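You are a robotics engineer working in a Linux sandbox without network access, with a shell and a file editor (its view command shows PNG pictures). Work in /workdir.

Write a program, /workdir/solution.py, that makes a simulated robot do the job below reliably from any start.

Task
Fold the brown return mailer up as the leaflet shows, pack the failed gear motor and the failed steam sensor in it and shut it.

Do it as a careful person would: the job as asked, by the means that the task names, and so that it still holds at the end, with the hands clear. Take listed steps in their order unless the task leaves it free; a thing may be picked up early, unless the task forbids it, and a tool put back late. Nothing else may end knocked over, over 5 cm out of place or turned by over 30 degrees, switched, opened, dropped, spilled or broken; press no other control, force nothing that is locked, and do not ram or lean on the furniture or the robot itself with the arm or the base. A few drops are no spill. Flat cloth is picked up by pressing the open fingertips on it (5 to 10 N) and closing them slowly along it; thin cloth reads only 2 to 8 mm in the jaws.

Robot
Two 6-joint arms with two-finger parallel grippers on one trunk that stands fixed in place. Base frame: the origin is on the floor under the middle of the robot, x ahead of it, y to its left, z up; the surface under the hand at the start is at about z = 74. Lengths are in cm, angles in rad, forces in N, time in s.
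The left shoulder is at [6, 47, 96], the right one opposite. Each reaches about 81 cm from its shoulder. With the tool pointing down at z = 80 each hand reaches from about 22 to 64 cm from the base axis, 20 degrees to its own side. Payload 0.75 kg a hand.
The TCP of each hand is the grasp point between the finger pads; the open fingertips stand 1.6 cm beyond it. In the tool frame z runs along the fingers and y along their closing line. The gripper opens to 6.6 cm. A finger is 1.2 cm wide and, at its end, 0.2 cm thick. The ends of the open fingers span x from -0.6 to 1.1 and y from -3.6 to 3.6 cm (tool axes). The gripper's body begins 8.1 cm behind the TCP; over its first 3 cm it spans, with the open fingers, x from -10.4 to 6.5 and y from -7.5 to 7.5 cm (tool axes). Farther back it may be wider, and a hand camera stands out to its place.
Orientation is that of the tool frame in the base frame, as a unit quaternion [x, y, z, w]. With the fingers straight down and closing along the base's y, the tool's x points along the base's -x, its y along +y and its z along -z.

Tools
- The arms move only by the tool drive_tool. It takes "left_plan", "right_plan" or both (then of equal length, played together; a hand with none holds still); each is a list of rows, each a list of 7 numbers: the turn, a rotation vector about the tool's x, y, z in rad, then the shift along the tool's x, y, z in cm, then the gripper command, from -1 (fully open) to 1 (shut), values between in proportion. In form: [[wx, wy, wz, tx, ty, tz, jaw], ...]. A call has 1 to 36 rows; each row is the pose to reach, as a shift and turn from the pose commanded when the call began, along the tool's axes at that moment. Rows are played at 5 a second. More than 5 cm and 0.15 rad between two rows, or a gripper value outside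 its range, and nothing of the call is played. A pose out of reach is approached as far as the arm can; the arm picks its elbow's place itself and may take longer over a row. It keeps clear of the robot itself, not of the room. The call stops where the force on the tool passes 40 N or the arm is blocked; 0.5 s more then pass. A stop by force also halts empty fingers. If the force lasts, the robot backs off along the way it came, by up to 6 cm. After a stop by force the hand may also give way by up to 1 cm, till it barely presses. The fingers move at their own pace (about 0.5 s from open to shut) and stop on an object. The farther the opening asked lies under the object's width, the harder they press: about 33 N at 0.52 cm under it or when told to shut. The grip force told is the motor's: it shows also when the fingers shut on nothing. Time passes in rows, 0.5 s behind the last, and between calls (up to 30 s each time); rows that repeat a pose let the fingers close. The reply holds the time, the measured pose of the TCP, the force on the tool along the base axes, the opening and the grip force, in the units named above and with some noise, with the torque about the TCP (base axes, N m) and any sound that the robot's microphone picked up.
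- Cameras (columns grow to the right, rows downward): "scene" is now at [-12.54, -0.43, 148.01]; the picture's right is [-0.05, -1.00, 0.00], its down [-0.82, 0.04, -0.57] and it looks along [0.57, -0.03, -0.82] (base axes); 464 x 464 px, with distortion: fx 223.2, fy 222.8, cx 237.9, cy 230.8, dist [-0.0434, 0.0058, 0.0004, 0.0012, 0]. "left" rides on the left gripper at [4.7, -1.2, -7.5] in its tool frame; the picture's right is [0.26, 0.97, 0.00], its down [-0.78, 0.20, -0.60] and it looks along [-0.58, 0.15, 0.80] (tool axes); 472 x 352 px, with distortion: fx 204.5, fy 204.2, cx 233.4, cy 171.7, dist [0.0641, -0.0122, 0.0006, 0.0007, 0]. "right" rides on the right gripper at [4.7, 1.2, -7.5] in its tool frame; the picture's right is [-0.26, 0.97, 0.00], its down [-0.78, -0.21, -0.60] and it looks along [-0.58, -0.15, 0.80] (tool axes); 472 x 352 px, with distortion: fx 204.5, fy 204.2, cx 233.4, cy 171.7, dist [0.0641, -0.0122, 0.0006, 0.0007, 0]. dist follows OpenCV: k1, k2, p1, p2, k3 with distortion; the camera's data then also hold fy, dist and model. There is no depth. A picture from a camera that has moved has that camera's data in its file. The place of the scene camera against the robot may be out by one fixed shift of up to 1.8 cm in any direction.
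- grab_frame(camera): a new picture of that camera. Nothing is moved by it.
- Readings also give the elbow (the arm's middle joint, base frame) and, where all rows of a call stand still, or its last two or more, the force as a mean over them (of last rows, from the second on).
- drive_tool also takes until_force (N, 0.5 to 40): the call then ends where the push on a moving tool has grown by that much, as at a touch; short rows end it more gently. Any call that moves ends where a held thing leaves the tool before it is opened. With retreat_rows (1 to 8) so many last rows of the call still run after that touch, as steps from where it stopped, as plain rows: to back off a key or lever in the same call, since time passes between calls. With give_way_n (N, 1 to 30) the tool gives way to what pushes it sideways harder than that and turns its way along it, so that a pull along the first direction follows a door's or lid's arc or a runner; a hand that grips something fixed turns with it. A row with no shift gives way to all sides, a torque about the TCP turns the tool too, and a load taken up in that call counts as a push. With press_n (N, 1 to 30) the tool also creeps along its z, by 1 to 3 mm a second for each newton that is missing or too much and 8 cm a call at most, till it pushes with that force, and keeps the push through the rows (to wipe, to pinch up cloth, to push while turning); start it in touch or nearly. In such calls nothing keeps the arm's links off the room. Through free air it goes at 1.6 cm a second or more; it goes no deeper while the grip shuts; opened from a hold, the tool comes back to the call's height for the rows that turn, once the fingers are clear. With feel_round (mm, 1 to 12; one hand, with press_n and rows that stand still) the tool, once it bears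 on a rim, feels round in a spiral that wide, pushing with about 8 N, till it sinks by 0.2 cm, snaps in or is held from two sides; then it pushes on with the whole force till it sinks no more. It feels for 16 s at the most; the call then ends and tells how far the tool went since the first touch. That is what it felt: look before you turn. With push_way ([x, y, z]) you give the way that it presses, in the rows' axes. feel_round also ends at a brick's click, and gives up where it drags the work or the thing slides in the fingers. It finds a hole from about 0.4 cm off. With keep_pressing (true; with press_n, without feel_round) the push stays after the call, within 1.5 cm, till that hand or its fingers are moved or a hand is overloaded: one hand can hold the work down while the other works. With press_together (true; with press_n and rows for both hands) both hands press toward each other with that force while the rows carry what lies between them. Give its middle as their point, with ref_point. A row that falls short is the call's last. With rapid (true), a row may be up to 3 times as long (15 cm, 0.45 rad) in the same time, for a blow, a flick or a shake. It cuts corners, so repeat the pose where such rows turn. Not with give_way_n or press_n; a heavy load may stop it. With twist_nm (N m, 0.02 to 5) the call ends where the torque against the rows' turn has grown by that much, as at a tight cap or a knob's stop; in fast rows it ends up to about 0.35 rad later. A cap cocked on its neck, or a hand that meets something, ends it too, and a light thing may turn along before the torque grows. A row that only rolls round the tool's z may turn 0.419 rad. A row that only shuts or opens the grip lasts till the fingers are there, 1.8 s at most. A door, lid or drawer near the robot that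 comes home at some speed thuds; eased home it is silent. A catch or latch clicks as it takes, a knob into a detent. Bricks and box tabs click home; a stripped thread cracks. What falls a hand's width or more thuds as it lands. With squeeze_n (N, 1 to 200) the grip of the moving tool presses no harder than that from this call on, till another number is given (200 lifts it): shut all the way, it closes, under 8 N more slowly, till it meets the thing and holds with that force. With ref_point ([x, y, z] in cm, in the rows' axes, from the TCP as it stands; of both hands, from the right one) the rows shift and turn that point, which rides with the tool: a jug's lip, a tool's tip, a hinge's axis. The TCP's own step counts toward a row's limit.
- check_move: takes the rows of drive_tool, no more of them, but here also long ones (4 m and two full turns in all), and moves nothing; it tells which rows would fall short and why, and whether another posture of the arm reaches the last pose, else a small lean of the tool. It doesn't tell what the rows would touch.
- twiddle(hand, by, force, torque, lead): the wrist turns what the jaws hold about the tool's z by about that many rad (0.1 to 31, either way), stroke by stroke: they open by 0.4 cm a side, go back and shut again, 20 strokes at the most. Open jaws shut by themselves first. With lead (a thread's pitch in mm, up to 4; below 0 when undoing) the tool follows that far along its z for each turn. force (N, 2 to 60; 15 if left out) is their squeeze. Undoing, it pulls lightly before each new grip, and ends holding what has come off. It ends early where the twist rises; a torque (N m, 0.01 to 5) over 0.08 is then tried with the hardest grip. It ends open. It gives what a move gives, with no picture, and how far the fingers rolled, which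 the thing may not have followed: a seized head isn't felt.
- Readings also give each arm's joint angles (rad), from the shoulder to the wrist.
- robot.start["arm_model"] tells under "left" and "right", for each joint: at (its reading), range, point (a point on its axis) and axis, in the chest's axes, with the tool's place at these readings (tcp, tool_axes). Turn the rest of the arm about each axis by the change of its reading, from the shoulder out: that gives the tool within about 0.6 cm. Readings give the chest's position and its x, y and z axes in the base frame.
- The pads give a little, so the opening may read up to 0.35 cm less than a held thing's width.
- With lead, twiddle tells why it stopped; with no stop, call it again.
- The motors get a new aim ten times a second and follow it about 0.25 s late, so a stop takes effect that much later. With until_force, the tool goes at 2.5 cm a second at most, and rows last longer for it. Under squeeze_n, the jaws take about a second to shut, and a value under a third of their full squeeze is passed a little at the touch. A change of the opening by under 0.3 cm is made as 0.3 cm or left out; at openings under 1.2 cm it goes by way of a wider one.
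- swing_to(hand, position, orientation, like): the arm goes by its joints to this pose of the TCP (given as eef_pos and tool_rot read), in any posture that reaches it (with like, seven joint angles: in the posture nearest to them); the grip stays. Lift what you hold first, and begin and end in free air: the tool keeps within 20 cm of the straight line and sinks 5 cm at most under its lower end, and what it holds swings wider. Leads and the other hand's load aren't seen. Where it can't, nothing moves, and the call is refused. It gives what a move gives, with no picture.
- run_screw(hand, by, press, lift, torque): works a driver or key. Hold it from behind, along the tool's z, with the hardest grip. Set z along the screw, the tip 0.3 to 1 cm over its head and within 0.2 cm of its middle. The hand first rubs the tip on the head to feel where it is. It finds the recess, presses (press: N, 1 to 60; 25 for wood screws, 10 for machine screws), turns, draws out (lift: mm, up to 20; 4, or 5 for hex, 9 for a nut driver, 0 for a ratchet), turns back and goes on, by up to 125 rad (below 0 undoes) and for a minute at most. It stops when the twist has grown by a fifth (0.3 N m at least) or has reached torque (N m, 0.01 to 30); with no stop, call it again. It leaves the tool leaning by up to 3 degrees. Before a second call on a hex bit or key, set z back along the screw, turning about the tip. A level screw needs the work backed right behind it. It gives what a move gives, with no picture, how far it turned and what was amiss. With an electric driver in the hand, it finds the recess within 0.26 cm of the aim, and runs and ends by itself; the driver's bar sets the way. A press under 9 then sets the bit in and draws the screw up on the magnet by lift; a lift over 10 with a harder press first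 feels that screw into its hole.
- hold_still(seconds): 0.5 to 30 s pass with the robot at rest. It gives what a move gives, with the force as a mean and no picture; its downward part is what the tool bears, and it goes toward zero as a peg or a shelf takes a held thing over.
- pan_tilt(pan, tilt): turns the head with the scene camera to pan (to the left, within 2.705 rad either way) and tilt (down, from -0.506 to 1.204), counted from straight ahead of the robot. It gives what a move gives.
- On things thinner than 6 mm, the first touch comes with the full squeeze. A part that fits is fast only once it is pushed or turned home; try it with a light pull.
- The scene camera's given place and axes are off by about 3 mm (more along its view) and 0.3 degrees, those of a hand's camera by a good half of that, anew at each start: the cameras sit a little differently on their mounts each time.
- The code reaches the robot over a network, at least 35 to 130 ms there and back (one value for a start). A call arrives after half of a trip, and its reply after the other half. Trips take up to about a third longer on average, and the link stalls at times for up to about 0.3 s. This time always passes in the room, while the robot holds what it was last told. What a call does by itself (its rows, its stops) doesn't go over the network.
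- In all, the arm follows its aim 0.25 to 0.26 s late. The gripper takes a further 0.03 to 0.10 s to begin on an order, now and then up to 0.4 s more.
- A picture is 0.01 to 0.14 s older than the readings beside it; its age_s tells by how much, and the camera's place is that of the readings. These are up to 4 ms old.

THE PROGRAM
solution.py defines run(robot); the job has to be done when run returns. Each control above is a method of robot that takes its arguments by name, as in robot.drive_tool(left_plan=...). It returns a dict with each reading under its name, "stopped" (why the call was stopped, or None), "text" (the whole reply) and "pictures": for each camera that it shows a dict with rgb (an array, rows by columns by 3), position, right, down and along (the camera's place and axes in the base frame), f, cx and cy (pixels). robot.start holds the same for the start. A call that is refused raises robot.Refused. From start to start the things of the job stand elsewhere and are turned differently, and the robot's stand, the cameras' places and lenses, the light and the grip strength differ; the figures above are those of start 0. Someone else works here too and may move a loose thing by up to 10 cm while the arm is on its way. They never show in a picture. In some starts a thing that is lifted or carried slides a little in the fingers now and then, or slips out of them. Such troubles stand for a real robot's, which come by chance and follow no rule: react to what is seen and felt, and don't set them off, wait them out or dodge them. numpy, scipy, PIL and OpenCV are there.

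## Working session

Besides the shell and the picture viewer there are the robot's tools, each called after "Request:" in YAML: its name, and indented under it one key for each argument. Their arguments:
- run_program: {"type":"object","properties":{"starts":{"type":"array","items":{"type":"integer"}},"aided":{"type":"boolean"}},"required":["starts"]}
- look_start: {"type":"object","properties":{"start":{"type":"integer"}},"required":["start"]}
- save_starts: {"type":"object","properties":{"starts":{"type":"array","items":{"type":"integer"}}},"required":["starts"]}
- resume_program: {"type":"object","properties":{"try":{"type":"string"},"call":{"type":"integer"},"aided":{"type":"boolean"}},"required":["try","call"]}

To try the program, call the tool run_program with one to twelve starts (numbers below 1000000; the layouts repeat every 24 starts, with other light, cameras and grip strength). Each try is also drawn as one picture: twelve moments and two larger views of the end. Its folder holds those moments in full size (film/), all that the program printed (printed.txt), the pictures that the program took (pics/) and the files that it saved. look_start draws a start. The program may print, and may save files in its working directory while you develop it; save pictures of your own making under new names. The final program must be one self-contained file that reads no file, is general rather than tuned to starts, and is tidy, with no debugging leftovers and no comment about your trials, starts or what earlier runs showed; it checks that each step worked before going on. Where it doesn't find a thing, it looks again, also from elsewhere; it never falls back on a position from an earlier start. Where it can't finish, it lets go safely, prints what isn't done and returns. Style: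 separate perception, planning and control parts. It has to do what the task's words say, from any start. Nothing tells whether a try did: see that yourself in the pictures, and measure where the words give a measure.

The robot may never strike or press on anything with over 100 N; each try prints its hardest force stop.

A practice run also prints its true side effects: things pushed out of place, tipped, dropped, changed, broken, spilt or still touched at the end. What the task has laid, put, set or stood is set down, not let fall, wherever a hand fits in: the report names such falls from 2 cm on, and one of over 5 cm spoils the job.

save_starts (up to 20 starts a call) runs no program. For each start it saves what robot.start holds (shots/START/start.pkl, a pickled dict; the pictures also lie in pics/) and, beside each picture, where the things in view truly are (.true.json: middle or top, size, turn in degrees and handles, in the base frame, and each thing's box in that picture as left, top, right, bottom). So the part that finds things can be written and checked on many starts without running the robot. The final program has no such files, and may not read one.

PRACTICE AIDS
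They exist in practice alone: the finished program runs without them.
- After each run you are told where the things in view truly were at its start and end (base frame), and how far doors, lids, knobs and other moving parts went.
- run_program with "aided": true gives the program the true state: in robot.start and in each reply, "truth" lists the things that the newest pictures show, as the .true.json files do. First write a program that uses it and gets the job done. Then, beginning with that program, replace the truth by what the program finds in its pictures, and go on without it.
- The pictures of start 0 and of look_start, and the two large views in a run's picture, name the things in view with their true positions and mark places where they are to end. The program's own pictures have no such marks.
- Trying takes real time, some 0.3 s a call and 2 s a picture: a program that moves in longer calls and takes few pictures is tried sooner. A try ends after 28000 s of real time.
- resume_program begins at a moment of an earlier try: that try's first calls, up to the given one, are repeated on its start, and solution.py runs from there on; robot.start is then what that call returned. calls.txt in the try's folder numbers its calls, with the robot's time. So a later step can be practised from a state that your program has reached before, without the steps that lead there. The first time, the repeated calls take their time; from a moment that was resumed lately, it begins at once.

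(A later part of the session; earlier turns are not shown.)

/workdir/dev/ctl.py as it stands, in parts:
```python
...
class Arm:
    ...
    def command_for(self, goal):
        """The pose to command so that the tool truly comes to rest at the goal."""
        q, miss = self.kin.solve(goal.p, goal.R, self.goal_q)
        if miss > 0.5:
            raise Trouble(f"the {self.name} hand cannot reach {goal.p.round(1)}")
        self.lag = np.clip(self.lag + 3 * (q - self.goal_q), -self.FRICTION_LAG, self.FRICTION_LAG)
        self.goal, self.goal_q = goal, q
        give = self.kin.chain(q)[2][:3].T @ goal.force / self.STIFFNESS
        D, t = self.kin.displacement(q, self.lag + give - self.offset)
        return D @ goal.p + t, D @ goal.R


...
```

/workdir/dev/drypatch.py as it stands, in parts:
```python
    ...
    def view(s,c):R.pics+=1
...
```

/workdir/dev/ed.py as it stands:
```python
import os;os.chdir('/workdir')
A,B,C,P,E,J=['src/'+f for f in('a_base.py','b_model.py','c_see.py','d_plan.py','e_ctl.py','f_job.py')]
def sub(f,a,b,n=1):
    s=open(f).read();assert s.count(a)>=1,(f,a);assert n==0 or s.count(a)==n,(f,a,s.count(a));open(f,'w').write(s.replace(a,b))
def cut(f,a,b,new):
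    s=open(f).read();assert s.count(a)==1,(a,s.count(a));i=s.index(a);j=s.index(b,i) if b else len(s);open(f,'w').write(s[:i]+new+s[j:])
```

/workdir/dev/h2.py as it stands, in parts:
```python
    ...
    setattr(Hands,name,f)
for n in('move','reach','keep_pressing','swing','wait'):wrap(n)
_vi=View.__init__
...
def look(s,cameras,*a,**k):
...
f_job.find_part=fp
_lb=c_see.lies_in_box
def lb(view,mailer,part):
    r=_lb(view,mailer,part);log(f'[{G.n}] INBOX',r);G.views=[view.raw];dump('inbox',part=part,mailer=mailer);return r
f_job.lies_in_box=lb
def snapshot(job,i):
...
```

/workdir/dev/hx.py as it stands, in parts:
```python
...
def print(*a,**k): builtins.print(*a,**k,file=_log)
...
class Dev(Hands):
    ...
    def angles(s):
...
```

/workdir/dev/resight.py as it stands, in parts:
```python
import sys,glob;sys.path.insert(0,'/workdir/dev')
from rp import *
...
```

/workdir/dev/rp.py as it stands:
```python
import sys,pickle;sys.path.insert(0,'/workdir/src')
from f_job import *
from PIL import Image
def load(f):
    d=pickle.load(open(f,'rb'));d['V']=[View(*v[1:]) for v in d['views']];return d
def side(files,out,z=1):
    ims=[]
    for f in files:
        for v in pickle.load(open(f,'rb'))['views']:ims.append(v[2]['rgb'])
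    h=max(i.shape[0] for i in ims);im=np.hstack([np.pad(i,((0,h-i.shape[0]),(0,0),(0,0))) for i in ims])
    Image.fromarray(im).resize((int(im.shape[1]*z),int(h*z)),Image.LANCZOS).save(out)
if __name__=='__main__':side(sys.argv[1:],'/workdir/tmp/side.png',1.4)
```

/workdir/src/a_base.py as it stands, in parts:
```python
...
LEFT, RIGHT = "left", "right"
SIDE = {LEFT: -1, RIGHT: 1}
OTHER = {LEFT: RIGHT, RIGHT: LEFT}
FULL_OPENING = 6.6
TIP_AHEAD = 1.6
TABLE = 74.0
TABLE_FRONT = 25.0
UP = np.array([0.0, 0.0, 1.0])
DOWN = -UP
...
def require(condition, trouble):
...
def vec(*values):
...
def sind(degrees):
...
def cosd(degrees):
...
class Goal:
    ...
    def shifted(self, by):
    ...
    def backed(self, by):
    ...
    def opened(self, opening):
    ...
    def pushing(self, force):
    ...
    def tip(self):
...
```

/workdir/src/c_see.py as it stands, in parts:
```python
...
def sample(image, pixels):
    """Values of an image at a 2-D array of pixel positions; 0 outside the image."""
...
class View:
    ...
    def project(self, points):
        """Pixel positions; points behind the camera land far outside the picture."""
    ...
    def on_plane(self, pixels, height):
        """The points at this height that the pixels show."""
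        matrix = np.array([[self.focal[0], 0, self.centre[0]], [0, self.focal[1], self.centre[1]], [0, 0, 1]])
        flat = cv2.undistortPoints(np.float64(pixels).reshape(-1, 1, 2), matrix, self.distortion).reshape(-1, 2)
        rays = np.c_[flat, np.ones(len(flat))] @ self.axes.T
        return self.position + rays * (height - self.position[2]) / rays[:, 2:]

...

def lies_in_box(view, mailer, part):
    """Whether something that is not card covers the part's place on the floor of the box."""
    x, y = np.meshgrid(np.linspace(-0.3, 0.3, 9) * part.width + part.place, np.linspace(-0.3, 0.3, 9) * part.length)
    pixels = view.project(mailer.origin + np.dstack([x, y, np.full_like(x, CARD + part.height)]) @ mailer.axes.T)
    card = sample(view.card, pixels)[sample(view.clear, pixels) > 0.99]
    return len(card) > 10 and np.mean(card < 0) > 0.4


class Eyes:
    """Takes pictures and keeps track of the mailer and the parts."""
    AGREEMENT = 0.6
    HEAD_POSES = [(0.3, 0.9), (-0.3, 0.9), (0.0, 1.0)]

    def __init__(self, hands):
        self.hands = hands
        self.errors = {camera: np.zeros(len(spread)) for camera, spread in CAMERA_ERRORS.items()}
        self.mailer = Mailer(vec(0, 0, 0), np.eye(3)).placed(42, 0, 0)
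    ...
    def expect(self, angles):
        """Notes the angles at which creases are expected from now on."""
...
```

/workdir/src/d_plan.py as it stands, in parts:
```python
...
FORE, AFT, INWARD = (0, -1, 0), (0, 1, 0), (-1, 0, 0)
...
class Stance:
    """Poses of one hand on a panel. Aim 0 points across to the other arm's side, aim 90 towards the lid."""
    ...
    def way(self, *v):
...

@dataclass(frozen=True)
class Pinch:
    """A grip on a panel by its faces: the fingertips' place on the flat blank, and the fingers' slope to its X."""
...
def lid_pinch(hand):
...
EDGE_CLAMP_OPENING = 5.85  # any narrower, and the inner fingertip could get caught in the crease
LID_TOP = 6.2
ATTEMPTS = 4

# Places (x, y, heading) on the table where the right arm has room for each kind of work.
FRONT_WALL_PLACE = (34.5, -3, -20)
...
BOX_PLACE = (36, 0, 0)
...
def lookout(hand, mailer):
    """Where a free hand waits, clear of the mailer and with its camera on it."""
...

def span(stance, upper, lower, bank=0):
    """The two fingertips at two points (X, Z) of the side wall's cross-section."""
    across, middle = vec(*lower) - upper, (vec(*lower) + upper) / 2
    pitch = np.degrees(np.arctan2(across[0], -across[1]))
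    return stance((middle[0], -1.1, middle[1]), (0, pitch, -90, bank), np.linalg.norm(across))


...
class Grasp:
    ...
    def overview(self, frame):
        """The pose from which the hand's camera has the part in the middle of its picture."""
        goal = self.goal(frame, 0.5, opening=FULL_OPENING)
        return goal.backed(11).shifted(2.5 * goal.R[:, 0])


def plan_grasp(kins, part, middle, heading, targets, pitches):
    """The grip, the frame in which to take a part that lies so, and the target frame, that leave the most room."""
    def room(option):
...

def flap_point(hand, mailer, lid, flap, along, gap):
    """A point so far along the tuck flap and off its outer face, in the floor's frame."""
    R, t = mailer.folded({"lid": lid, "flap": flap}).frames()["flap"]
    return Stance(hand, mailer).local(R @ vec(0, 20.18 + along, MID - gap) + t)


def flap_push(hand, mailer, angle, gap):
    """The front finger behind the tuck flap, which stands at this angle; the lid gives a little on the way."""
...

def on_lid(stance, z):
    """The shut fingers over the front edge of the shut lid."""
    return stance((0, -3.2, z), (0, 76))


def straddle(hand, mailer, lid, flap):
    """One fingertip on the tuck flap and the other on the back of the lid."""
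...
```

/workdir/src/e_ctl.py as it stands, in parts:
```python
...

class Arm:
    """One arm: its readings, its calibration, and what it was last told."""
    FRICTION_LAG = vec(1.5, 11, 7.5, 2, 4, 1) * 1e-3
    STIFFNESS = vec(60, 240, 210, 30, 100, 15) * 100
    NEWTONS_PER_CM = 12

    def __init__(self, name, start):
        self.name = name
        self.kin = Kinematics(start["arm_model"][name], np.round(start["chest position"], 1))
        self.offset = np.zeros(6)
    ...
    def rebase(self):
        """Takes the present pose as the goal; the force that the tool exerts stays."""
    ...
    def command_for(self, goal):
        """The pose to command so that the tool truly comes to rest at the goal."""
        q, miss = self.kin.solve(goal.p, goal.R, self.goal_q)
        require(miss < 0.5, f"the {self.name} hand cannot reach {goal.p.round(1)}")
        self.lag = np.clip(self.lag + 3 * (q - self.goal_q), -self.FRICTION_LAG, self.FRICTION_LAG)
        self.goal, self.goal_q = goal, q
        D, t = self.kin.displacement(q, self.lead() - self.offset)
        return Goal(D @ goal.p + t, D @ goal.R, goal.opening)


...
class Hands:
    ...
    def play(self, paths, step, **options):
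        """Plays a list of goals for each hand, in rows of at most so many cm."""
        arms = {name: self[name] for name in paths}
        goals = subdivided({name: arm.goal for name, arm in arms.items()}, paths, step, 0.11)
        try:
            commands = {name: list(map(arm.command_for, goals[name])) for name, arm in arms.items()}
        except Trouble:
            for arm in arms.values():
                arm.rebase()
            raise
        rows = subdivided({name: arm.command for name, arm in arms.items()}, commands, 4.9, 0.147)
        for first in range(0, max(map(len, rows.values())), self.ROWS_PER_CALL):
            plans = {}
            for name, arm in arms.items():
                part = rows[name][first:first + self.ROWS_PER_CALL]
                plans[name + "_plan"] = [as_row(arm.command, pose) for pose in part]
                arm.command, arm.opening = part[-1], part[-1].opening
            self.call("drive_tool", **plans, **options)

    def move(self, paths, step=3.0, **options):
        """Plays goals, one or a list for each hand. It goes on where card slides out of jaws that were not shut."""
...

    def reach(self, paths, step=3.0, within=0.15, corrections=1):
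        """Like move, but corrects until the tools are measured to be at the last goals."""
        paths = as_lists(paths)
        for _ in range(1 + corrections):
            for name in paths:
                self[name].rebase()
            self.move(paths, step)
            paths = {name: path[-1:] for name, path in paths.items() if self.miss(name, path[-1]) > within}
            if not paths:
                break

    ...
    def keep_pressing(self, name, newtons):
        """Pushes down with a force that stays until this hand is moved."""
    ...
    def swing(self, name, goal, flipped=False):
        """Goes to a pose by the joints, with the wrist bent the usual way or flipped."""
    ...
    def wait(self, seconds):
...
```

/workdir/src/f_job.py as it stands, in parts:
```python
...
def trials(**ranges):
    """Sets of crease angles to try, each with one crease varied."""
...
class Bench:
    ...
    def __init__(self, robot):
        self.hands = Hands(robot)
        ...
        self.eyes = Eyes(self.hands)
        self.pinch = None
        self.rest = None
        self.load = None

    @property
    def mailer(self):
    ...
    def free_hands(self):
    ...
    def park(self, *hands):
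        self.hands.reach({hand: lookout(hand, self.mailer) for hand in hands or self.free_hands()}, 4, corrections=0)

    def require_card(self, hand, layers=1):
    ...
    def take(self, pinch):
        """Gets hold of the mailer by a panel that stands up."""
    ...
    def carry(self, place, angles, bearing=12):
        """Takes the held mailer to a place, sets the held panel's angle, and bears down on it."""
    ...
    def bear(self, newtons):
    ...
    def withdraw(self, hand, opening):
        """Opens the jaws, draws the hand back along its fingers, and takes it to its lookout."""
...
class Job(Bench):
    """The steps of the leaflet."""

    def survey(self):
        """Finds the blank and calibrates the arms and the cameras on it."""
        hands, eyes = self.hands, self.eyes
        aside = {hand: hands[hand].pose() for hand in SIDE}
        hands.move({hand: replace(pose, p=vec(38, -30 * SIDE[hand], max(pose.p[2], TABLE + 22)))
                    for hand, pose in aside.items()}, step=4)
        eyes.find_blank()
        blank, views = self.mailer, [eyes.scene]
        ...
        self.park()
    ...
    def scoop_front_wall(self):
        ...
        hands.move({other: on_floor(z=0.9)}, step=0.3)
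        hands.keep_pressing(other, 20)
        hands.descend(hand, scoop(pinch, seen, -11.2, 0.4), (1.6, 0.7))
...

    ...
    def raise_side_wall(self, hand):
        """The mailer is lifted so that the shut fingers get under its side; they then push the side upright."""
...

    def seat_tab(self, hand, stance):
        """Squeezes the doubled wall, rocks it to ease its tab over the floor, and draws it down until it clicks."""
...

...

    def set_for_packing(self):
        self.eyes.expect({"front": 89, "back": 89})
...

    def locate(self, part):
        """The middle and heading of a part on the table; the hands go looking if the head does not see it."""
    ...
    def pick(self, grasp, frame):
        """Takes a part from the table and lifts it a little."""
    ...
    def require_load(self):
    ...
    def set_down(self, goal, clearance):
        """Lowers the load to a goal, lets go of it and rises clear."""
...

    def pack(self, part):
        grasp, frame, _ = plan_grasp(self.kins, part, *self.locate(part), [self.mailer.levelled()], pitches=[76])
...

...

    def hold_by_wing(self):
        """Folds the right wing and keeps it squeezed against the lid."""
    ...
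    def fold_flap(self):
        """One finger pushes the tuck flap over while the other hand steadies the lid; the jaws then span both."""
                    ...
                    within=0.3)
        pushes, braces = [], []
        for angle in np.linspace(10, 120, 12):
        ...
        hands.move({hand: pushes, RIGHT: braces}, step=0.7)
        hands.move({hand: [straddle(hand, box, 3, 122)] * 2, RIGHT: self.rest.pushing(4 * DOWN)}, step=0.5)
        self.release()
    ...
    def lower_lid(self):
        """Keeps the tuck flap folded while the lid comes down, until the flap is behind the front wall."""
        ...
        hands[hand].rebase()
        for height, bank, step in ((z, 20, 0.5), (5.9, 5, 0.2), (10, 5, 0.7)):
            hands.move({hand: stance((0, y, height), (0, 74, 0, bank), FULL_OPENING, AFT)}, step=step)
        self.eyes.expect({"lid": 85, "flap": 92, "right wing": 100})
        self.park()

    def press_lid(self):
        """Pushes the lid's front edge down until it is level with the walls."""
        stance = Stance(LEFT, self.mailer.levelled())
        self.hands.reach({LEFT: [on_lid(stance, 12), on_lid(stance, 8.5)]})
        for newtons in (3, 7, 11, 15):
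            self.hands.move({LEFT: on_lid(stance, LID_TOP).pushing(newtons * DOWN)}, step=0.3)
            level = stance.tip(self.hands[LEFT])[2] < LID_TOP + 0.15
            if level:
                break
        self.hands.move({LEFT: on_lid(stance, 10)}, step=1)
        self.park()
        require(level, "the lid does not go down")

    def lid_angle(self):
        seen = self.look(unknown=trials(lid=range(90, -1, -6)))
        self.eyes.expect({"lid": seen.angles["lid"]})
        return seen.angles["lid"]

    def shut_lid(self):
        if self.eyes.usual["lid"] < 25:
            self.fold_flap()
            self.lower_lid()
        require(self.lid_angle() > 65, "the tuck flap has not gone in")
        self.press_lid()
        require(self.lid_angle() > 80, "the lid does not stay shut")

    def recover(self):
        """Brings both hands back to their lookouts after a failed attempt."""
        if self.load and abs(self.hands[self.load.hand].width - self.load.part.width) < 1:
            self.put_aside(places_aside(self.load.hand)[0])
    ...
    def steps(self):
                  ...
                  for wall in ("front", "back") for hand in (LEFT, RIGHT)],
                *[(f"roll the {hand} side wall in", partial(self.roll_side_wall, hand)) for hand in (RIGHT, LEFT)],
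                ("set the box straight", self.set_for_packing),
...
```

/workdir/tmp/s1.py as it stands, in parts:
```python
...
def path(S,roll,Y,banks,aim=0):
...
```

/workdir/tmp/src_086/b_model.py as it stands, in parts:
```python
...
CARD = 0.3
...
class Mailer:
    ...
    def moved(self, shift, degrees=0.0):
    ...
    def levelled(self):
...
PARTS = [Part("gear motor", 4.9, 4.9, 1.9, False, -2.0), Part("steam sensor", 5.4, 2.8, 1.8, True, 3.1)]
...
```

View /workdir/tmp/side.png

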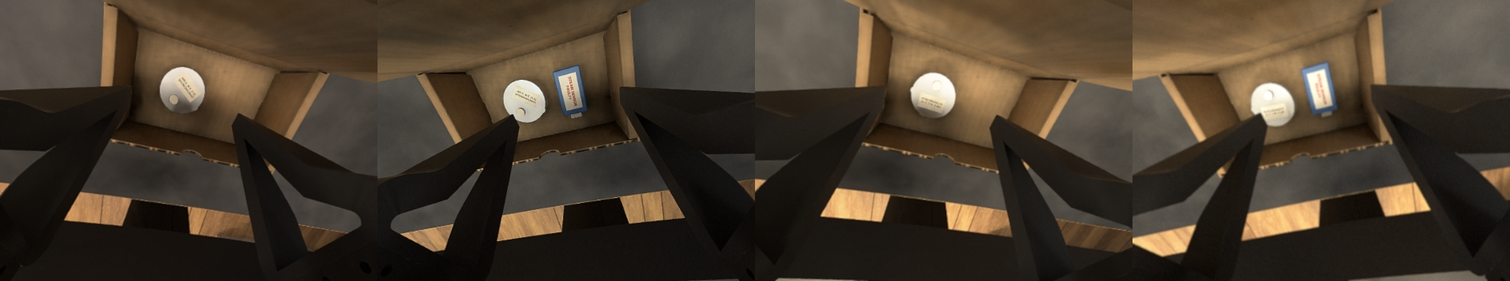

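```bash
cd /workdir; cat > tmp/e.py <<'X'
import sys;sys.path.insert(0,'/workdir/dev')
from ed import *
# --- parts in the box
cut(C,"def lies_in_box(","class Eyes:",'''def find_in_box(view, mailer, part):
    """The X at which a part lies in the box, told by its colour; None if it is not there."""
    cell = 0.2
    x, y = np.meshgrid(np.arange(-6.8, 6.9, cell), np.arange(-4, 4.1, cell))
    pixels = view.project(mailer.origin + np.dstack([x, y, np.full_like(x, CARD + part.height)]) @ mailer.axes.T)
    warmth = sample(view.warmth, pixels)
    shown = (sample(view.clear, pixels) > 0.99) & (warmth < -0.2 if part.blue else abs(warmth) < 0.15)
    return x[shown].mean() if np.count_nonzero(shown) * cell ** 2 > (1 if part.blue else 7) else None


''')
sub(P,"def flap_point(",'''def place_in_box(part, packed):
    """Where (X, Z) the fingertips let go of a part: beside the one packed, or on top of it if that is in the middle."""
    for other, x in packed.items():
        return (-np.sign(x) * abs(part.place), 0.8) if abs(x) > 1.2 else (x, 0.8 + other.height)
    return part.place, 0.8


def flap_point(''')
cut(J,"    def pack(self, part):","    def hold_by_wing",'''    def put_in_box(self, part):
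        grasp, frame, _ = plan_grasp(self.kins, part, *self.locate(part), [self.mailer.levelled()], pitches=[76])
        self.pick(grasp, frame)
        hands, hand, (place, height) = self.hands, grasp.hand, place_in_box(part, self.packed)

        def pose(x, z):
            return grasp.goal(self.mailer.levelled(), z, x)

        hands.move({hand: pose(18, 2.2)}, step=2)
        self.look([OTHER[hand]])
        self.require_load()
        self.over_box = grasp
        hands.reach({hand: [pose(15, 8.2), pose(place * SIDE[hand], 8.2)]}, step=2, within=0.2)
        self.require_load()
        self.set_down(pose(place * SIDE[hand], height), 9.8 - height)

    def look_into_box(self):
        """Notes where the part last carried over the box lies in it, if it does."""
        grasp, box = self.over_box, self.mailer.levelled()
        for x in (1.5 * np.sign(grasp.part.place), -4, 4):
            self.hands.move({grasp.hand: grasp.goal(box, 10, x * SIDE[grasp.hand], FULL_OPENING)})
            found = find_in_box(self.eyes.view(grasp.hand), box, grasp.part)
            if found is not None:
                self.packed[grasp.part] = found
                break
        self.over_box = None
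        self.hands.move({grasp.hand: grasp.beside(box)})
        self.hands.swing(grasp.hand, lookout(grasp.hand, box))

    def pack(self, part):
        if self.over_box:
            self.hands.swing(self.over_box.hand, self.over_box.beside(self.look().levelled()))
            self.look_into_box()
        if part not in self.packed:
            self.put_in_box(part)
            self.look_into_box()
        require(part in self.packed, f"the {part.name} is not to be seen in the box")

''')
sub(P,'''        return goal.backed(11).shifted(2.5 * goal.R[:, 0])
''','''        return goal.backed(11).shifted(2.5 * goal.R[:, 0])

    def beside(self, box):
        return self.goal(box, 14, 22, FULL_OPENING)
''')
sub(J,'''    """The steps of the leaflet."""
''','''    """The steps of the leaflet."""

    def __init__(self, robot):
        super().__init__(robot)
        self.load = None
        self.over_box = None
        self.packed = {}
        self.clicks_before = {}
''')
sub(J,"""        self.rest = None
        self.load = None
""","""        self.rest = None
""")
# --- parking
sub(E,'''class Arm:
''','''class OutOfReach(Trouble):
    """A path leaves the arm's reach; nothing has moved."""


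class Arm:
''')
sub(E,'''        require(miss < 0.5, f"the {self.name} hand cannot reach {goal.p.round(1)}")
''','''        if miss > 0.5:
            raise OutOfReach(f"the {self.name} hand cannot reach {goal.p.round(1)}")
''')
sub(E,'''        except Trouble:
            for arm in arms.values():''','''        except OutOfReach:
            for arm in arms.values():''')
sub(J,'''        self.hands.reach({hand: lookout(hand, self.mailer) for hand in hands or self.free_hands()}, 4, corrections=0)
''','''        """Takes hands to their lookouts: straight, or by the joints where the wrist has to unwind."""
        goals = {hand: lookout(hand, self.mailer) for hand in hands or self.free_hands()}
        try:
            self.hands.reach(goals, 4, corrections=0)
        except OutOfReach:
            for hand, goal in goals.items():
                self.hands.swing(hand, goal)
            self.hands.reach(goals, corrections=0)
''')
# --- side wall
sub(E,'''    def reach(self, paths''','''    def push(self, paths, step):
        """Like move, but tells whether it got to the end instead of failing where the force reaches its limit."""
        try:
            self.move(paths, step)
        except Stopped as stop:
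            if "force" not in str(stop):
                raise
            return False
        return True

    def reach(self, paths''')
cut(P,"def span(stance","@dataclass(frozen=True)\nclass Grasp",'''def span(stance, y, upper, lower, bank=0):
    """The two fingertips at two points (X, Z) of the side wall's cross-section."""
    across, middle = vec(*lower) - upper, (vec(*lower) + upper) / 2
    pitch = np.degrees(np.arctan2(across[0], -across[1]))
    return stance((middle[0], y, middle[1]), (0, pitch, -90, bank), np.linalg.norm(across))


def rolling_path(stance, y):
    """One finger keeps the outer wall upright while the other takes the inner wall over the top and down."""
    return [span(stance, y, *pose).pushing(stance.way(-2, 0, 0)) for pose in [
        ((6.3, 9), (10.3, 4.3)), ((4.4, 8), (8.5, 3.2)), ((4.1, 6), (8.5, 3.2), 7), ((4.3, 4.2), (8.5, 3), 15),
        ((5, 3.2), (8.5, 3), 19), ((6.2, 3), (8.5, 3), 19), ((6.9, 3), (8.5, 3), 19)]]


def on_doubled_wall(stance, y, pitch):
    return stance((8, y, 3), (0, pitch, -90, 19))


''')
sub(P,"LID_TOP = 6.2\n","""LID_TOP = 5.9

# The side walls in their order, with the Y at which each is rolled; the first stiffens the front wall near the fingers.
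ROLLING_Y = {RIGHT: -0.9, LEFT: -0.1}
""")
sub(P,"ATTEMPTS = 4\n","")
sub(A,"TABLE = 74.0\n","ATTEMPTS = 4\nTABLE = 74.0\n")
cut(J,"    def seat_tab(","    def set_for_packing",'''    def has_clicked(self, hand):
        return self.hands.clicks > self.clicks_before.setdefault(hand, self.hands.clicks)

    def seat_tab(self, hand, stance):
        """Squeezes the doubled wall, rocks it to ease its tab over the floor, and draws it down until it clicks."""
        hands, pose = self.hands, partial(on_doubled_wall, stance, ROLLING_Y[hand])
        shut = pose(90)
        along = shut.R[:, 2]
        for squeeze in (24, 200, 200):
            hands.move({hand: [shut] * 3}, squeeze_n=squeeze)
            if not self.has_clicked(hand):
                hands.move({hand: map(pose, (85, 80, 80, 80, 85, 90))})
            for depth in (0.4, 0.8, 1.3):
                if self.has_clicked(hand) or hands[hand].width > 1.2:
                    break
                if not hands.push({hand: shut.shifted(depth * along).pushing(18 * along)}, step=0.15):
                    self.bear(10)
                    break
            if self.has_clicked(hand):
                return
            hands.move({hand: [hands[hand].goal.opened(1.8).pushing(0 * UP)] * 2 + [shut.opened(1.8)]})

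    def roll_side_wall(self, hand):
        creases = [f"{hand} {name}" for name in ("outer", "top", "inner")]
        states = [dict(zip(creases, angles)) for angles in ((0, 0, 0), (20, 0, 0), (40, 5, 5), (50, 30, 10),
                                                            (55, 55, 50), (90, 80, 99))]

        def measure():
            seen = self.look(unknown=states)
            self.eyes.expect({name: seen.angles[name] for name in creases})
            return [seen.angles[name] for name in creases]

        self.take(lid_pinch(OTHER[hand]))
        self.carry(BOX_PLACE, {"back": 88 if self.eyes.usual[OTHER[hand] + " outer"] > 80 else 85})
        outer, top, inner = measure()
        if not (self.has_clicked(hand) and outer > 80):
            if top + inner < 60:
                self.raise_side_wall(hand)
            else:
                pose = partial(span, Stance(hand, self.mailer.levelled()), ROLLING_Y[hand])
                self.hands.move({hand: [pose((17, 12), (21, 7)), pose((11.5, 9.5), (15.5, 4.4))]})
            stance, self.clicks_before[hand] = Stance(hand, self.mailer.levelled()), self.hands.clicks
            for goal in rolling_path(stance, ROLLING_Y[hand]):
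                self.hands.move({hand: goal}, step=0.5)
            self.seat_tab(hand, stance)
            self.eyes.expect(states[-1])
            self.withdraw(hand, 2.2)
            require(measure()[0] > 80, f"the {hand} side wall is not locked")
        self.eyes.expect({**states[-1], f"{hand} front ear": 90, f"{hand} back ear": 90})

''')
sub(J,"""        return self.hands.clicks > self.clicks_before.setdefault(hand, self.hands.clicks)
""","""        return self.hands.clicks > self.clicks_before.get(hand, np.inf)
""")
sub(J,"for hand in (RIGHT, LEFT)],","for hand in ROLLING_Y],")
sub(J,"hands.keep_pressing(other, 20)","hands.keep_pressing(other, 16)")
# --- lid
cut(J,"        pushes, braces = [], []","        hands.move({hand: [straddle(hand, box, 3",'''        for angles in (range(10, 91, 10), (100, 110, 120)):
            hands.move({hand: [flap_stroke(hand, box, angle) for angle in angles],
                        RIGHT: [self.rest.pushing(lid_brace(box, angle)) for angle in angles]}, step=0.7)
            hands[hand].rebase()
''')
sub(P,"def on_lid(",'''def flap_stroke(hand, mailer, angle):
    force = (1.5 + angle / 25) * mailer.axes @ vec(0, -cosd(angle), -sind(angle))
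    return flap_push(hand, mailer, angle, np.interp(angle, (0, 40), (0.7, 0.2))).pushing(force)


def lid_brace(mailer, angle):
    """The force with which the other hand steadies the lid while the tuck flap passes this angle."""
    return mailer.axes @ vec(0, np.interp(angle, (0, 20, 60, 120), (0, 3, 4, -2)), -8)


def side_view(hand, mailer):
    """The pose from which a hand's camera looks along the top of the box."""
    return Stance(hand, mailer)((20, -1, 5.5), (0, 45), FULL_OPENING)


def on_lid(''')
cut(J,"        for height, bank, step in ((z, 20","        self.eyes.expect({\"lid\": 85",'''        for height, bank, opening, step in ((z - 0.4, 10, 4.8, 0.4), (z - 0.6, 5, FULL_OPENING, 0.5),
                                            (LID_TOP + 0.2, 5, FULL_OPENING, 0.3), (10, 5, FULL_OPENING, 0.7)):
            hands.move({hand: stance((0, y, height), (0, 74, 0, bank), opening, AFT)}, step=step)
''')
cut(J,"    def press_lid(","    def recover(",'''    def press_lid(self):
        """Pushes the lid's front edge down until it is level with the walls, and keeps it there while it sets."""
        stance = Stance(LEFT, self.mailer.levelled())
        self.hands.reach({LEFT: [on_lid(stance, 12), on_lid(stance, 8.5)]})
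        for newtons in (5, 10, 15):
            self.hands.move({LEFT: on_lid(stance, LID_TOP).pushing(newtons * DOWN)}, step=0.3)
            if stance.tip(self.hands[LEFT])[2] < LID_TOP + 0.25:
                break
        self.hands.wait(12)
        self.hands.move({LEFT: on_lid(stance, 10)}, step=1)
        self.park()

    def lid_angle(self):
        self.hands.reach({RIGHT: side_view(RIGHT, self.look(unknown=trials(lid=range(90, -1, -6))).levelled())},
                         corrections=0)
        seen = self.look(unknown=trials(lid=range(90, -1, -6)))
        self.eyes.expect({"lid": seen.angles["lid"]})
        self.park(RIGHT)
        return seen.angles["lid"]

    def shut_lid(self):
        if self.eyes.usual["lid"] < 25:
            self.fold_flap()
            self.lower_lid()
        require(self.lid_angle() > 65, "the tuck flap has not gone in")
        self.press_lid()
        require(self.lid_angle() > 85, "the lid does not stay shut")

''')
sub('dev/h2.py','''_lb=c_see.lies_in_box''','''_lb=c_see.find_in_box''')
sub('dev/h2.py','''f_job.lies_in_box=lb''','''f_job.find_in_box=lb''')
sub('dev/h2.py',"for n in('move','reach',","for n in('move','reach',")
X
python tmp/e.py; grep -n "lies_in_box\|lid_angle" dev/*.py; cat dev/drypatch.py
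cat > tmp/e2.py <<'X'
import sys,glob;sys.path.insert(0,'/workdir/dev')
from rp import *
for f in sorted(glob.glob('runs/08[67]*/inbox*')):
    d=load(f);v=d['V'][0];p=d['part'];m=d['mailer']
    x, y = np.meshgrid(np.arange(-6.8, 6.9, .2), np.arange(-4, 4.1, .2))
    px=v.project(m.origin + np.dstack([x, y, np.full_like(x, CARD + p.height)]) @ m.axes.T);w=sample(v.warmth,px);c=sample(v.clear,px)>.99
    print(f[5:],p.name,[find_in_box(v,m,q) for q in PARTS],'blue',(c&(w<-.2)).sum()*.04,'grey',(c&(abs(w)<.15)).sum()*.04,'grey right',(c&(abs(w)<.15)&(x>1.5)).sum()*.04)
X
python tmp/e2.py | sed 's/np.float64//g; s/\([0-9]\.[0-9][0-9]\)[0-9]*/\1/g'
```

```text
dev/drypatch.py:11:        if fn=='lid_angle':a={'lid':90}
dev/drypatch.py:19:    f_job.find_part=find_part;f_job.Bench.require_card=lambda *a:None;f_job.Job.require_load=lambda *a:None;f_job.lies_in_box=lambda *a:True
from geo2 import *
import f_job,c_see
def patch(R):
    m=R.th['brown return mailer'];E=c_see.Eyes
    def find_blank(s):s.mailer=s.mailer.placed(*m['centre'][:2],m['yaw']+90);R.pics+=1
    def look(s,cameras,unknown=(),aloft=False):
        f=sys._getframe(2);fn=f.f_code.co_name;R.pics+=1+len(cameras);a={}
        keys={k for u in unknown for k in u};k=(R.step,fn);R.cnt[k]=R.cnt.get(k,0)+1
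        if fn=='fold_front_wall' and R.cnt[k]==2:a={'front':15}
        if fn=='raise_side_wall' or fn=='roll_side_wall' and R.cnt[k]==2:a=unknown[-1]
        if fn=='lid_angle':a={'lid':90}
        if fn=='fold_flap' and R.cnt[k]==2:a={'flap':118}
        s.mailer=(s.mailer if aloft else s.mailer.levelled()).folded(s.usual).folded(a);return s.mailer
    def view(s,c):R.pics+=1
    E.sight=lambda s,h:s.mailer.levelled().folded(s.usual)
    R.cnt={};E.find_blank,E.look,E.view,E.calibrate=find_blank,look,view,lambda s,v:None
    def find_part(view,part,near,reach):
        T=R.th['failed '+part.name];R.parts.pop(part,None);return vec(*T['centre']),T['yaw']
    f_job.find_part=find_part;f_job.Bench.require_card=lambda *a:None;f_job.Job.require_load=lambda *a:None;f_job.lies_in_box=lambda *a:True
    if not hasattr(f_job.Job,'sd'):f_job.Job.sd=f_job.Job.set_down
    def sd(s,goal,c):
        p=s.load.part;s.sd(goal,c);R.th['failed '+p.name]['centre']=list(goal.tip)
        if abs(goal.p[1])>20:R.parts[p]=goal.tip
    f_job.Job.set_down=sd
086_start24/inbox_310.pkl gear motor [(-2.16), None] blue 0.0 grey 15.96 grey right 0.0
086_start24/inbox_333.pkl steam sensor [(0.09), (3.14)] blue 5.52 grey 21.76 grey right 7.08
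086_start25/inbox_324.pkl gear motor [(-1.78), None] blue 0.0 grey 17.0 grey right 0.0
086_start25/inbox_348.pkl steam sensor [(0.36), (3.42)] blue 6.04 grey 23.32 grey right 7.32
086_start27/inbox_338.pkl gear motor [(-2.13), None] blue 0.0 grey 17.44 grey right 0.0
086_start27/inbox_361.pkl steam sensor [(0.09), (3.17)] blue 5.44 grey 21.48 grey right 7.36
086_start28/inbox_304.pkl gear motor [(-2.13), None] blue 0.0 grey 17.48 grey right 0.0
086_start28/inbox_327.pkl steam sensor [(-0.00), (3.07)] blue 5.84 grey 23.72 grey right 7.72
086_start30/inbox_336.pkl gear motor [(-2.05), None] blue 0.0 grey 17.2 grey right 0.0
086_start30/inbox_361.pkl steam sensor [(-0.00), (3.30)] blue 5.4 grey 24.72 grey right 8.04
086_start31/inbox_325.pkl gear motor [(-1.80), None] blue 0.0 grey 16.92 grey right 0.0
086_start31/inbox_352.pkl steam sensor [(0.28), (3.12)] blue 5.28 grey 24.28 grey right 8.4
086_start35/inbox_310.pkl gear motor [(-1.70), None] blue 0.0 grey 17.28 grey right 0.0
086_start35/inbox_337.pkl steam sensor [(-0.11), (2.93)] blue 6.12 grey 19.72 grey right 6.72
086_start37/inbox_300.pkl gear motor [(-2.11), None] blue 0.0 grey 12.84 grey right 0.0
086_start37/inbox_326.pkl steam sensor [(-0.14), (3.08)] blue 5.72 grey 21.96 grey right 7.0
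087_start39/inbox_363.pkl gear motor [(-1.98), None] blue 0.0 grey 16.6 grey right 0.0
087_start39/inbox_387.pkl steam sensor [(0.13), (3.45)] blue 6.2 grey 22.68 grey right 7.2
087_start40/inbox_356.pkl gear motor [(-2.16), None] blue 0.0 grey 16.44 grey right 0.0
087_start40/inbox_380.pkl steam sensor [(-0.16), (3.15)] blue 6.24 grey 21.48 grey right 6.72
087_start41/inbox_359.pkl gear motor [(-2.10), None] blue 0.0 grey 17.64 grey right 0.0
087_start41/inbox_384.pkl steam sensor [(-0.16), (3.10)] blue 5.36 grey 24.04 grey right 8.12
087_start46/inbox_316.pkl gear motor [(-2.42), None] blue 0.0 grey 16.96 grey right 0.0
087_start46/inbox_341.pkl steam sensor [(0.16), (3.14)] blue 5.64 grey 22.56 grey right 8.28
087_start53/inbox_365.pkl gear motor [(-2.32), None] blue 0.0 grey 17.92 grey right 0.0
087_start53/inbox_387.pkl steam sensor [(0.07), (3.14)] blue 5.52 grey 21.24 grey right 7.28
```

```bash
cd /workdir; cat > tmp/e.py <<'X'
import sys;sys.path.insert(0,'/workdir/dev')
from ed import *
sub(J,"for x in (1.5 * np.sign(grasp.part.place), -4, 4):","for x in (grasp.part.place, -grasp.part.place):")
sub('dev/drypatch.py',"f_job.lies_in_box=lambda *a:True","f_job.find_in_box=lambda v,m,p:p.place")
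sub('dev/drypatch.py',"fn=='roll_side_wall' and R.cnt[k]==2","fn=='measure' and R.cnt[k]==2")
X
python tmp/e.py; python dev/dry2.py 0 7 2>&1 | tail -40 | cut -c1-200; dev/build tmp/built.py; dev/stub "resume=('087_start42',10),attempts=2"
```

```text
time 491.40000000000026 calls 260 pics 105
1829 lines; long: [1177]
```

Request:
resume_program:
  try: "087_start42"
  call: 240
  aided: true

```text
start 42: the program ran to its end; ended at 580 s after 181 calls; force stops 2, the hardest at 40 N; side effects: none; picture: runs/089_start42/film.png
truly, at the start (base frame, cm): brown return mailer middle [38.1, -5.7, 74.1], turned -52.0 degrees; failed gear motor middle [40.2, 32.2, 74.9], turned 74.0 degrees; brown return mailer inside top [38.5, -5.5, 74.3], turned -52.0 degrees; failed steam sensor middle [48.3, -32.3, 74.9], turned 42.0 degrees; brown return mailer left back ear middle [38.0, 7.0, 74.1], turned to 0.0 degrees (shut 90.0, open 0.0); brown return mailer left inner wall middle [27.3, 8.2, 74.1], turned to -0.0 degrees (shut 90.0, open 0.0); brown return mailer left wall top middle [29.3, 5.7, 74.1], turned to -0.0 degrees (shut 90.0, open 0.0); brown return mailer left outer wall middle [31.2, 3.2, 74.1], turned to -0.0 degrees (shut 90.0, open 0.0); brown return mailer left lid wing middle [44.7, 11.1, 74.1], turned to 0.0 degrees (shut 90.0, open 0.0); brown return mailer left front ear middle [25.9, -2.4, 74.1], turned to -0.0 degrees (shut 90.0, open 0.0); brown return mailer back wall middle [44.3, -0.9, 74.1], turned to -0.0 degrees (shut 90.0, open 0.0); brown return mailer lid middle [50.4, 3.7, 74.1], turned to -0.0 degrees (shut 90.0, open 0.0); brown return mailer right front ear middle [38.3, -18.4, 74.1], turned to -0.0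 degrees (shut 90.0, open 0.0); brown return mailer right inner wall middle [48.9, -19.7, 74.1], turned to -0.0 degrees (shut 90.0, open 0.0); brown return mailer right wall top middle [47.0, -17.2, 74.1], turned to -0.0 degrees (shut 90.0, open 0.0); brown return mailer right outer wall middle [45.0, -14.6, 74.1], turned to -0.0 degrees (shut 90.0, open 0.0)
truly, at the end (base frame, cm): brown return mailer left wall top middle [36.8, 9.6, 80.0], turned to 80.4 degrees (shut 90.0, open 0.0); brown return mailer right wall top middle [35.7, -6.4, 80.0], turned to 81.3 degrees (shut 90.0, open 0.0); brown return mailer left outer wall middle [36.9, 10.0, 77.1], turned to 89.6 degrees (shut 90.0, open 0.0); brown return mailer right outer wall middle [35.7, -6.7, 77.1], turned to 89.6 degrees (shut 90.0, open 0.0); brown return mailer left inner wall middle [36.8, 9.3, 77.2], turned to 98.8 degrees (shut 90.0, open 0.0); brown return mailer left lid wing middle [36.9, 8.6, 77.6], turned to 96.5 degrees (shut 90.0, open 0.0); brown return mailer right inner wall middle [35.7, -6.0, 77.2], turned to 97.9 degrees (shut 90.0, open 0.0); brown return mailer right lid wing middle [35.9, -5.1, 77.7], turned to 103.3 degrees (shut 90.0, open 0.0); brown return mailer lid middle [36.3, 1.6, 79.7], turned to 91.5 degrees (shut 90.0, open 0.0); brown return mailer front wall middle [31.3, 2.0, 77.0], turned to 89.1 degrees (shut 90.0, open 0.0); brown return mailer back wall middle [41.1, 1.3, 77.1], turned to 91.3 degrees (shut 90.0, open 0.0); leaflet middle [77.7, -10.4, 87.3], turned -94.0 degrees
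truly, parts that move: brown return mailer left back ear turns from 90 (shut) to 0 (open) degrees: 0 at the start, -24.2 to 172 on the way, 89.4 at the end; brown return mailer left inner wall turns from 90 (shut) to 0 (open) degrees: -0 at the start, -0 to 110 on the way, 98.8 at the end; brown return mailer left wall top turns from 90 (shut) to 0 (open) degrees: -0 at the start, -0 to 99.5 on the way, 80.4 at the end; brown return mailer left outer wall turns from 90 (shut) to 0 (open) degrees: -0 at the start, -0 to 90.5 on the way, 89.6 at the end; brown return mailer left lid wing turns from 90 (shut) to 0 (open) degrees: 0 at the start, 0 to 172 on the way, 96.5 at the end; brown return mailer left front ear turns from 90 (shut) to 0 (open) degrees: -0 at the start, -14.9 to 172 on the way, 89.4 at the end; brown return mailer back wall turns from 90 (shut) to 0 (open) degrees: -0 at the start, -0 to 141.2 on the way, 91.3 at the end; brown return mailer lid turns from 90 (shut) to 0 (open) degrees: -0 at the start, -3.2 to 91.5 on the way, 91.5 at the end
ALL DONE (resume call 420) t=580
```

```bash
cd /workdir; W=170 dev/lg 089 "roll_side|seat_tab|##|!!|INBOX|fold_flap|lower_lid|press_lid|lid_angle|END" | sed -e 's/motor.*//' -e 's/<[a-z_]*:[0-9]*//'; sed -n 1177p tmp/built.py
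```

```text
--- /workdir/runs/089_start42
[248] LOOK take:56 lr 0.1s ag[0.99] d[-0.07  0.01  0.07] 0.5 lfe=87/91 rfe=79/89 rbe=81/89 
[249] 354s reach take:57 | r [12. 5.2 10.8] e[-0.1 -0. 0.2] F[2 -5 3] w3.48 |
[251] 356s reach take:58 | r [5.6 5.2 6.8] e[0. 0.2 -0. ] F[3 -4 2] w3.48 |
[253] 358s reach carry:73 | r [5.6 5. 6.9] e[-0. -0.1 0. ] F[3 -5 3] w0.18 | box[35.6, 0.8, 74.2] -2 t0
[256] LOOK measure:327 l 0.1s ag[0.98, 0.99] d[-0.14  0.01 -0.06] 0.3 lfe=87/91 lt=-5/-0 li=5/-0 rfe=80/89 
[257] 363s move raise_side_wall:286 | l [22.9 -1.2 12.1] e[-0.1 0.1 0.1] F[0 2 2] w0.0 |
[258] 364s move raise_side_wall:287 | l [23.1 -1.5 6.2] e[0. 0.2 0.2] F[-1 1 3] w0.0 | r [5.7 5. 9.7] e[0.2 -0.3 -0.6] F[-4 4 -5] w0.18 | box[35.6, 0.7
[259] 365s reach raise_side_wall:288 | l [21.7 -1.5 1.5] e[-0. 0. 0.1] F[1 -5 3] w0.0 | r [5.7 4.9 10.5] e[-0.1 0.1 0.1] F[-1 1 -5] w0.18 | box[35.9, 1
[260] 367s move raise_side_wall:290 | l [19.5 -1.7 1.3] e[0.4 0.3 -0. ] F[4 -4 3] w0.0 | box[36.3, 0.6, 78.0] -2 t1
[261] 369s move raise_side_wall:291 | l [18.4 -1.4 2.4] e[0.1 0. -0.2] F[-1 5 -7] w0.0 | r [5.8 5. 7.4] e[0. 0.4 0.6] F[4 -5 4] w0.18 | box[36.1, 0.8, 
[263] 374s move raise_side_wall:293 | l [8.9 -1.2 9. ] e[0.3 0.1 -0.2] F[4 -5 2] w0.0 | box[35.8, 0.7, 74.4] -1 t1 lo=84 lt=6 li=5
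[264] LOOK raise_side_wall:296  0.0s ag[0.85, 0.96] d[ 0.06 -0.27 -0.21] -0.5 F=79/88 lt=-5/6 rfe=84/89 rbe=83/89 
[265] 376s move roll_side_wall:342 | l [7.9 -0.4 6.7] e[-0.1 -0.2 0. ] F[5 -7 5] w6.18 | box[35.9, 0.7, 74.2] -2 t1 lo=90 lt=30 li=13
[266] 377s move roll_side_wall:342 | l [6.4 0.1 5.5] e[0.2 0.1 -0.1] F[9 -6 5] w6.22 | box[35.8, 0.7, 74.2] -1 t0 lt=57 li=11
[267] 379s move roll_side_wall:342 | l [6.3 -0. 4.4] e[0.2 -0. -0.2] F[4 0 0] w5.25 | box[35.8, 0.6, 74.2] -1 t0 lbe=91 lt=88
[268] 380s move roll_side_wall:342 | l [6.4 0.1 3.6] e[0.2 0. -0. ] F[10 -5 6] w4.37 | box[35.8, 0.6, 74.1] -1 t0 lt=100 li=22
  !! 269 roll_side_wall:342 ['stopped in row 3 (left hand): the held thing left the tool; the commanded pose is now the measured one']
[271] 384s move roll_side_wall:342 | l [7.2 0.5 3.2] e[0.8 1. 0.1] F[8 -1 4] w3.4 | box[36.1, 0.7, 74.2] -3 t1 li=45
[272] 385s move roll_side_wall:342 | l [7.6 0.4 3.4] e[0.5 1.1 0.4] F[11 -3 6] w2.33 | box[36.2, 0.7, 74.4] -4 t1 li=60
[273] 386s move roll_side_wall:342 | l [7.6 0.3 3.4] e[0.2 1.1 0.4] F[-4 7 0] w2.0 | box[36.2, 0.7, 74.4] -4 t2 lfe=89 li=63
[274] 388s move seat_tab:308 | l [7.6 0.3 3.5] e[-0.1 0.8 0.5] F[-11 9 0] w1.96 | box[36.1, 0.7, 74.4] -3 t2 lt=97
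[275] 390s move seat_tab:310 | l [7.7 0.1 3.6] e[0.1 0.7 0.6] F[9 -5 8] w1.59 | box[36.0, 0.8, 74.4] -4 t1 lt=83 li=84
[276] 391s move seat_tab:319 | l [7.8 0.2 3.3] e[0.1 0.7 0.3] F[2 0 4] w1.89 | box[36.0, 0.8, 74.4] -4 t2 B=90 lt=86 li=80
[277] 393s move seat_tab:308 | l [7.8 0.2 3.3] e[0.1 0.7 0.3] F[2 -1 6] w1.63 | lt=82 li=86
[278] 394s move seat_tab:310 | l [8.1 0.3 3.2] e[0.4 0.5 0.2] F[12 -7 8] w0.93 | box[35.7, 0.8, 74.4] -4 t2 lt=70 li=110
[279] 396s move seat_tab:314 | l [8.1 0.3 2.8] e[0.7 0.9 0.2] F[8 -9 24] w0.96 | box[36.0, 1.0, 74.1] -6 t0 lt=72 li=108
[280] 397s move seat_tab:314 | l [8.2 0.3 2.8] e[0.7 0.8 0.6] F[12 -13 31] w0.96 | box[36.0, 0.9, 74.1] -6 t0
  !! 281 seat_tab:314 ['stopped in row 4 (left hand): the force on the tool passed its limit at 40 N (the readings are from after the stop); the comman
[281] 398s move seat_tab:314 | l [8.2 0.2 2.8] e[-0. 0. 0.] F[5 -4 4] w0.96 | box[36.1, 0.9, 74.2] -6 t0
[282] 399s move bear:77 | r [5.6 5. 6.8] e[0.2 -0.1 -0.1] F[6 -6 18] w0.22 | box[36.0, 0.9, 74.2] -6 t0
[283] 400s move seat_tab:319 | l [8.5 0.9 2.8] e[0.7 0.8 -0.2] F[-4 5 -2] w1.85 | box[35.6, 0.7, 74.4] -2 t3 L=2 lt=78 li=102
[284] 402s move seat_tab:308 | l [8.1 0.8 3. ] e[0.4 0.6 0.1] F[-6 5 0] w0.93 | box[35.5, 0.8, 74.5] -2 t3
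[285] 404s move seat_tab:310 | l [8.1 0.7 3. ] e[0.6 0.6 0.1] F[12 -6 4] w0.93 | box[35.5, 1.0, 74.5] -3 t2 lt=76 li=104
[286] 405s move seat_tab:314 | l [8.1 0.7 2.6] e[0.9 1.2 -0. ] F[6 -5 19] w1.0 | box[35.9, 1.2, 74.2] -5 t1 L=-1
[287] 406s move seat_tab:314 | l [8.1 0.8 2.5] e[0.9 1.1 0.3] F[11 -12 27] w1.0 | box[35.9, 1.2, 74.1] -5 t0 lt=79 li=101
  !! 288 seat_tab:314 ['stopped in row 4 (left hand): the force on the tool passed its limit at 40 N (the readings are from after the stop); the comman
[288] 408s move seat_tab:314 | l [8.1 0.7 2.5] e[-0. 0. 0.] F[4 -3 4] w1.0 | box[35.9, 1.2, 74.2] -5 t0 B=88
[289] 409s move bear:77 | r [5.6 5. 6.7] e[-0.1 -0.1 -0.1] F[-9 5 6] w0.22 | box[35.9, 1.1, 74.2] -5 t0
  !! 290 seat_tab:319 ['heard: click']
[290] 410s move seat_tab:319 | l [8.4 1.3 2.7] e[0.8 0.8 -0.3] F[-4 5 -3] w1.81 | box[35.3, 0.8, 74.3] -1 t1
[291] 411s move withdraw:100 | l [8.6 1.2 2.7] e[0.1 -0.1 0. ] F[-3 5 -2] w2.22 | box[35.3, 0.7, 74.3] -1 t1 li=99
[292] 413s move withdraw:104 | l [16.1 -1.5 13.3] e[-0.7 -0.3 0.3] F[-6 4 -2] w2.22 | box[35.3, 0.7, 74.7] -1 t4 L=3
[295] LOOK measure:327 l 0.1s ag[0.99, 0.99] d[ 0.06  0.15 -0.2 ] 0.0 lfe=80/89 lbe=80/89 lt=66/80 
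[323] INBOX -2.1569739952718634
[348] INBOX 3.339259259259268
[377] LOOK fold_flap:487 l 0.1s ag[0.99] d[-0.08 -0.03 -0.04] 0.4 rfe=81/89 rbe=82/89 
[379] 521s reach fold_flap:493 | l [0.1 10.2 18.5] e[0. 0. -0.6] F[-9 12 0] w6.55 | 
[380] 525s move fold_flap:496 | l [0.4 4.4 14.7] e[0.6 0.5 -0.4] F[3 -1 6] w6.55 | r [5. 4.4 11.2] e[0.1 0.3 -0. ] F[6 -7 14] w0.48 | box[36.0, 1.7, 74.2] -2
[381] 526s move fold_flap:496 | l [-0. 4. 13.5] e[0.2 0.3 -0.2] F[-1 1 6] w4.37 | r [5.1 4.5 11.3] e[0.1 0.4 -0. ] F[2 1 11] w0.44 | box[36.1, 1.8, 74.1] -3 
[382] 528s move fold_flap:499 | l [-0.2 3.2 13.8] e[0.1 0.3 0.5] F[8 -5 -1] w3.11 | r [5. 4.5 11.3] e[0. 0.4 -0. ] F[4 -2 9] w0.44 | T=122
[383] 529s move release:85 | r [5. 4.5 11.3] e[-0. 0.4 -0. ] F[6 -3 4] w0.44 |
[384] 531s move release:88 | r [11.5 2.4 13.1] e[-0.1 0.1 -0.1] F[-3 4 -5] w5.85 | box[36.2, 1.7, 74.2] -4 t0 L=4 T=119 rw=128 
[387] LOOK fold_flap:501 r 0.1s ag[0.92, 0.98] d[-0.08 -0.04 -0.05] 0.3 lw=103/96 rfe=82/89 rbe=81/89 rw=104/128 
[388] 535s move lower_lid:510 | l [-0.3 1. 13.1] e[-0.3 -0.2 0.5] F[-6 7 3] w3.11 | box[36.3, 1.7, 74.1] -4 t0 L=17 rw=126 
[389] 536s move lower_lid:510 | l [-0.4 -0.8 11.7] e[-0.3 -0.4 0.2] F[-7 7 1] w3.15 | box[36.2, 1.7, 74.1] -4 t0 L=34 rw=120
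[390] 538s move lower_lid:510 | l [-0.4 -2.2 10.3] e[-0.3 -0.5 0.2] F[-4 2 2] w3.11 | box[36.2, 1.7, 74.2] -4 t1 L=48 T=116 rw=115 
[391] 540s move lower_lid:510 | l [-0.5 -2.9 8.7] e[-0.4 -0.6 0.2] F[-1 1 4] w3.26 | box[36.2, 1.7, 74.1] -4 t0 L=61 T=108 rw=103 
[392] 542s move lower_lid:510 | l [-0.6 -3.2 7.7] e[-0.5 -0.7 0.2] F[0 1 5] w3.92 | L=67 T=105
[393] 543s move lower_lid:510 | l [-0.6 -3.3 6.7] e[-0.6 -0.7 0.2] F[-1 1 5] w4.33 | L=74 T=102
[394] 545s move lower_lid:515 | l [-0.1 -3.6 7.4] e[-0.1 0.2 0.3] F[6 -5 1] w4.62 | L=76
[395] 546s move lower_lid:515 | l [-0.3 -4.6 7.4] e[-0.2 0.1 0.4] F[6 -6 0] w6.59 |
[396] 547s move lower_lid:515 | l [-0.4 -4.5 6.6] e[-0.3 0.2 0.8] F[-2 1 5] w6.59 | L=83 T=96
[397] 549s move lower_lid:515 | l [-0.1 -4.8 9.7] e[-0. -0.1 0. ] F[-1 1 -6] w6.59 |
[398] 551s reach park:37 | l [17.9 -0.2 18. ] e[0. -0. -0.] F[-3 6 0] w6.59 | r [18.1 -0.1 17.7] e[0. -0.1 -0.3] F[-1 0 4] w6.44 |
[401] LOOK lid_angle:532 lr 0.2s ag[0.99, 0.99] d[-0.08 -0.08  0.06] -0.1 lw=92/96 rfe=83/89 rbe=83/89 rw=100/103 
[402] 553s reach lid_angle:532 | r [20.2 -0.9 5.6] e[0.1 0.2 0.1] F[-2 1 1] w6.44 |
[405] LOOK lid_angle:534 lr 0.2s ag[0.99, 0.99] d[-0.07 -0.14  0.03] -0.3 lw=91/96 rfe=84/89 rbe=84/89 rw=100/103 
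[406] 555s reach park:37 | r [18.1 -0.3 18. ] e[0. -0.2 0. ] F[0 1 -4] w6.44 |
[408] 558s reach press_lid:522 | l [-0.1 -3.2 8.5] e[0. 0.1 -0. ] F[-1 0 3] w0.0 |
[409] 560s move press_lid:524 | l [0.1 -3.3 5.9] e[0.2 0. -0. ] F[3 0 14] w0.0 | L=92 T=88
[410] 573s wait press_lid:527 |
[411] 574s move press_lid:528 | l [0. -3. 9.5] e[0.2 0.3 -0.5] F[0 0 -5] w0.0 |
[412] 576s reach park:37 | l [17.7 -0. 18.2] e[-0.1 -0.1 0.2] F[-3 7 -2] w6.59 | r [18.2 -0.2 17.4] e[0.1 -0. -0.6] F[-1 2 2] w6.44 |
[415] LOOK lid_angle:532 lr 0.2s ag[0.98, 0.97] d[-0.07 -0.13  0.1 ] 0.1 L=84/92 T=82/88 lw=92/96 rfe=83/89 rbe=83/89 rw=99/103 
[416] 578s reach lid_angle:532 | r [20.1 -1.2 5.5] e[0. -0.2 -0. ] F[-1 2 2] w6.44 |
[419] LOOK lid_angle:534 lr 0.2s ag[0.98, 0.96] d[-0.01 -0.18  0.01] -0.5 T=92/88 lw=92/96 lt=89/80 rfe=83/89 rbe=83/89 
[420] 580s reach park:37 | r [18.2 -0.2 18. ] e[0. -0. -0.] F[-1 0 -5] w6.44 |
## ALL DONE (resume call 420) t=580
END box[36.2, 1.7, 74.1] -4 t0 F=89 B=91 L=92 T=88 lfe=89 lbe=89 lw=96 lo=90 lt=80 li=99 rfe=89 rbe=89 rw=103 ro=90 rt=81 ri=98 
                if not any(before[name].opening and f"({name} hand): the held thing left" in str(stop) for name in SIDE):
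```

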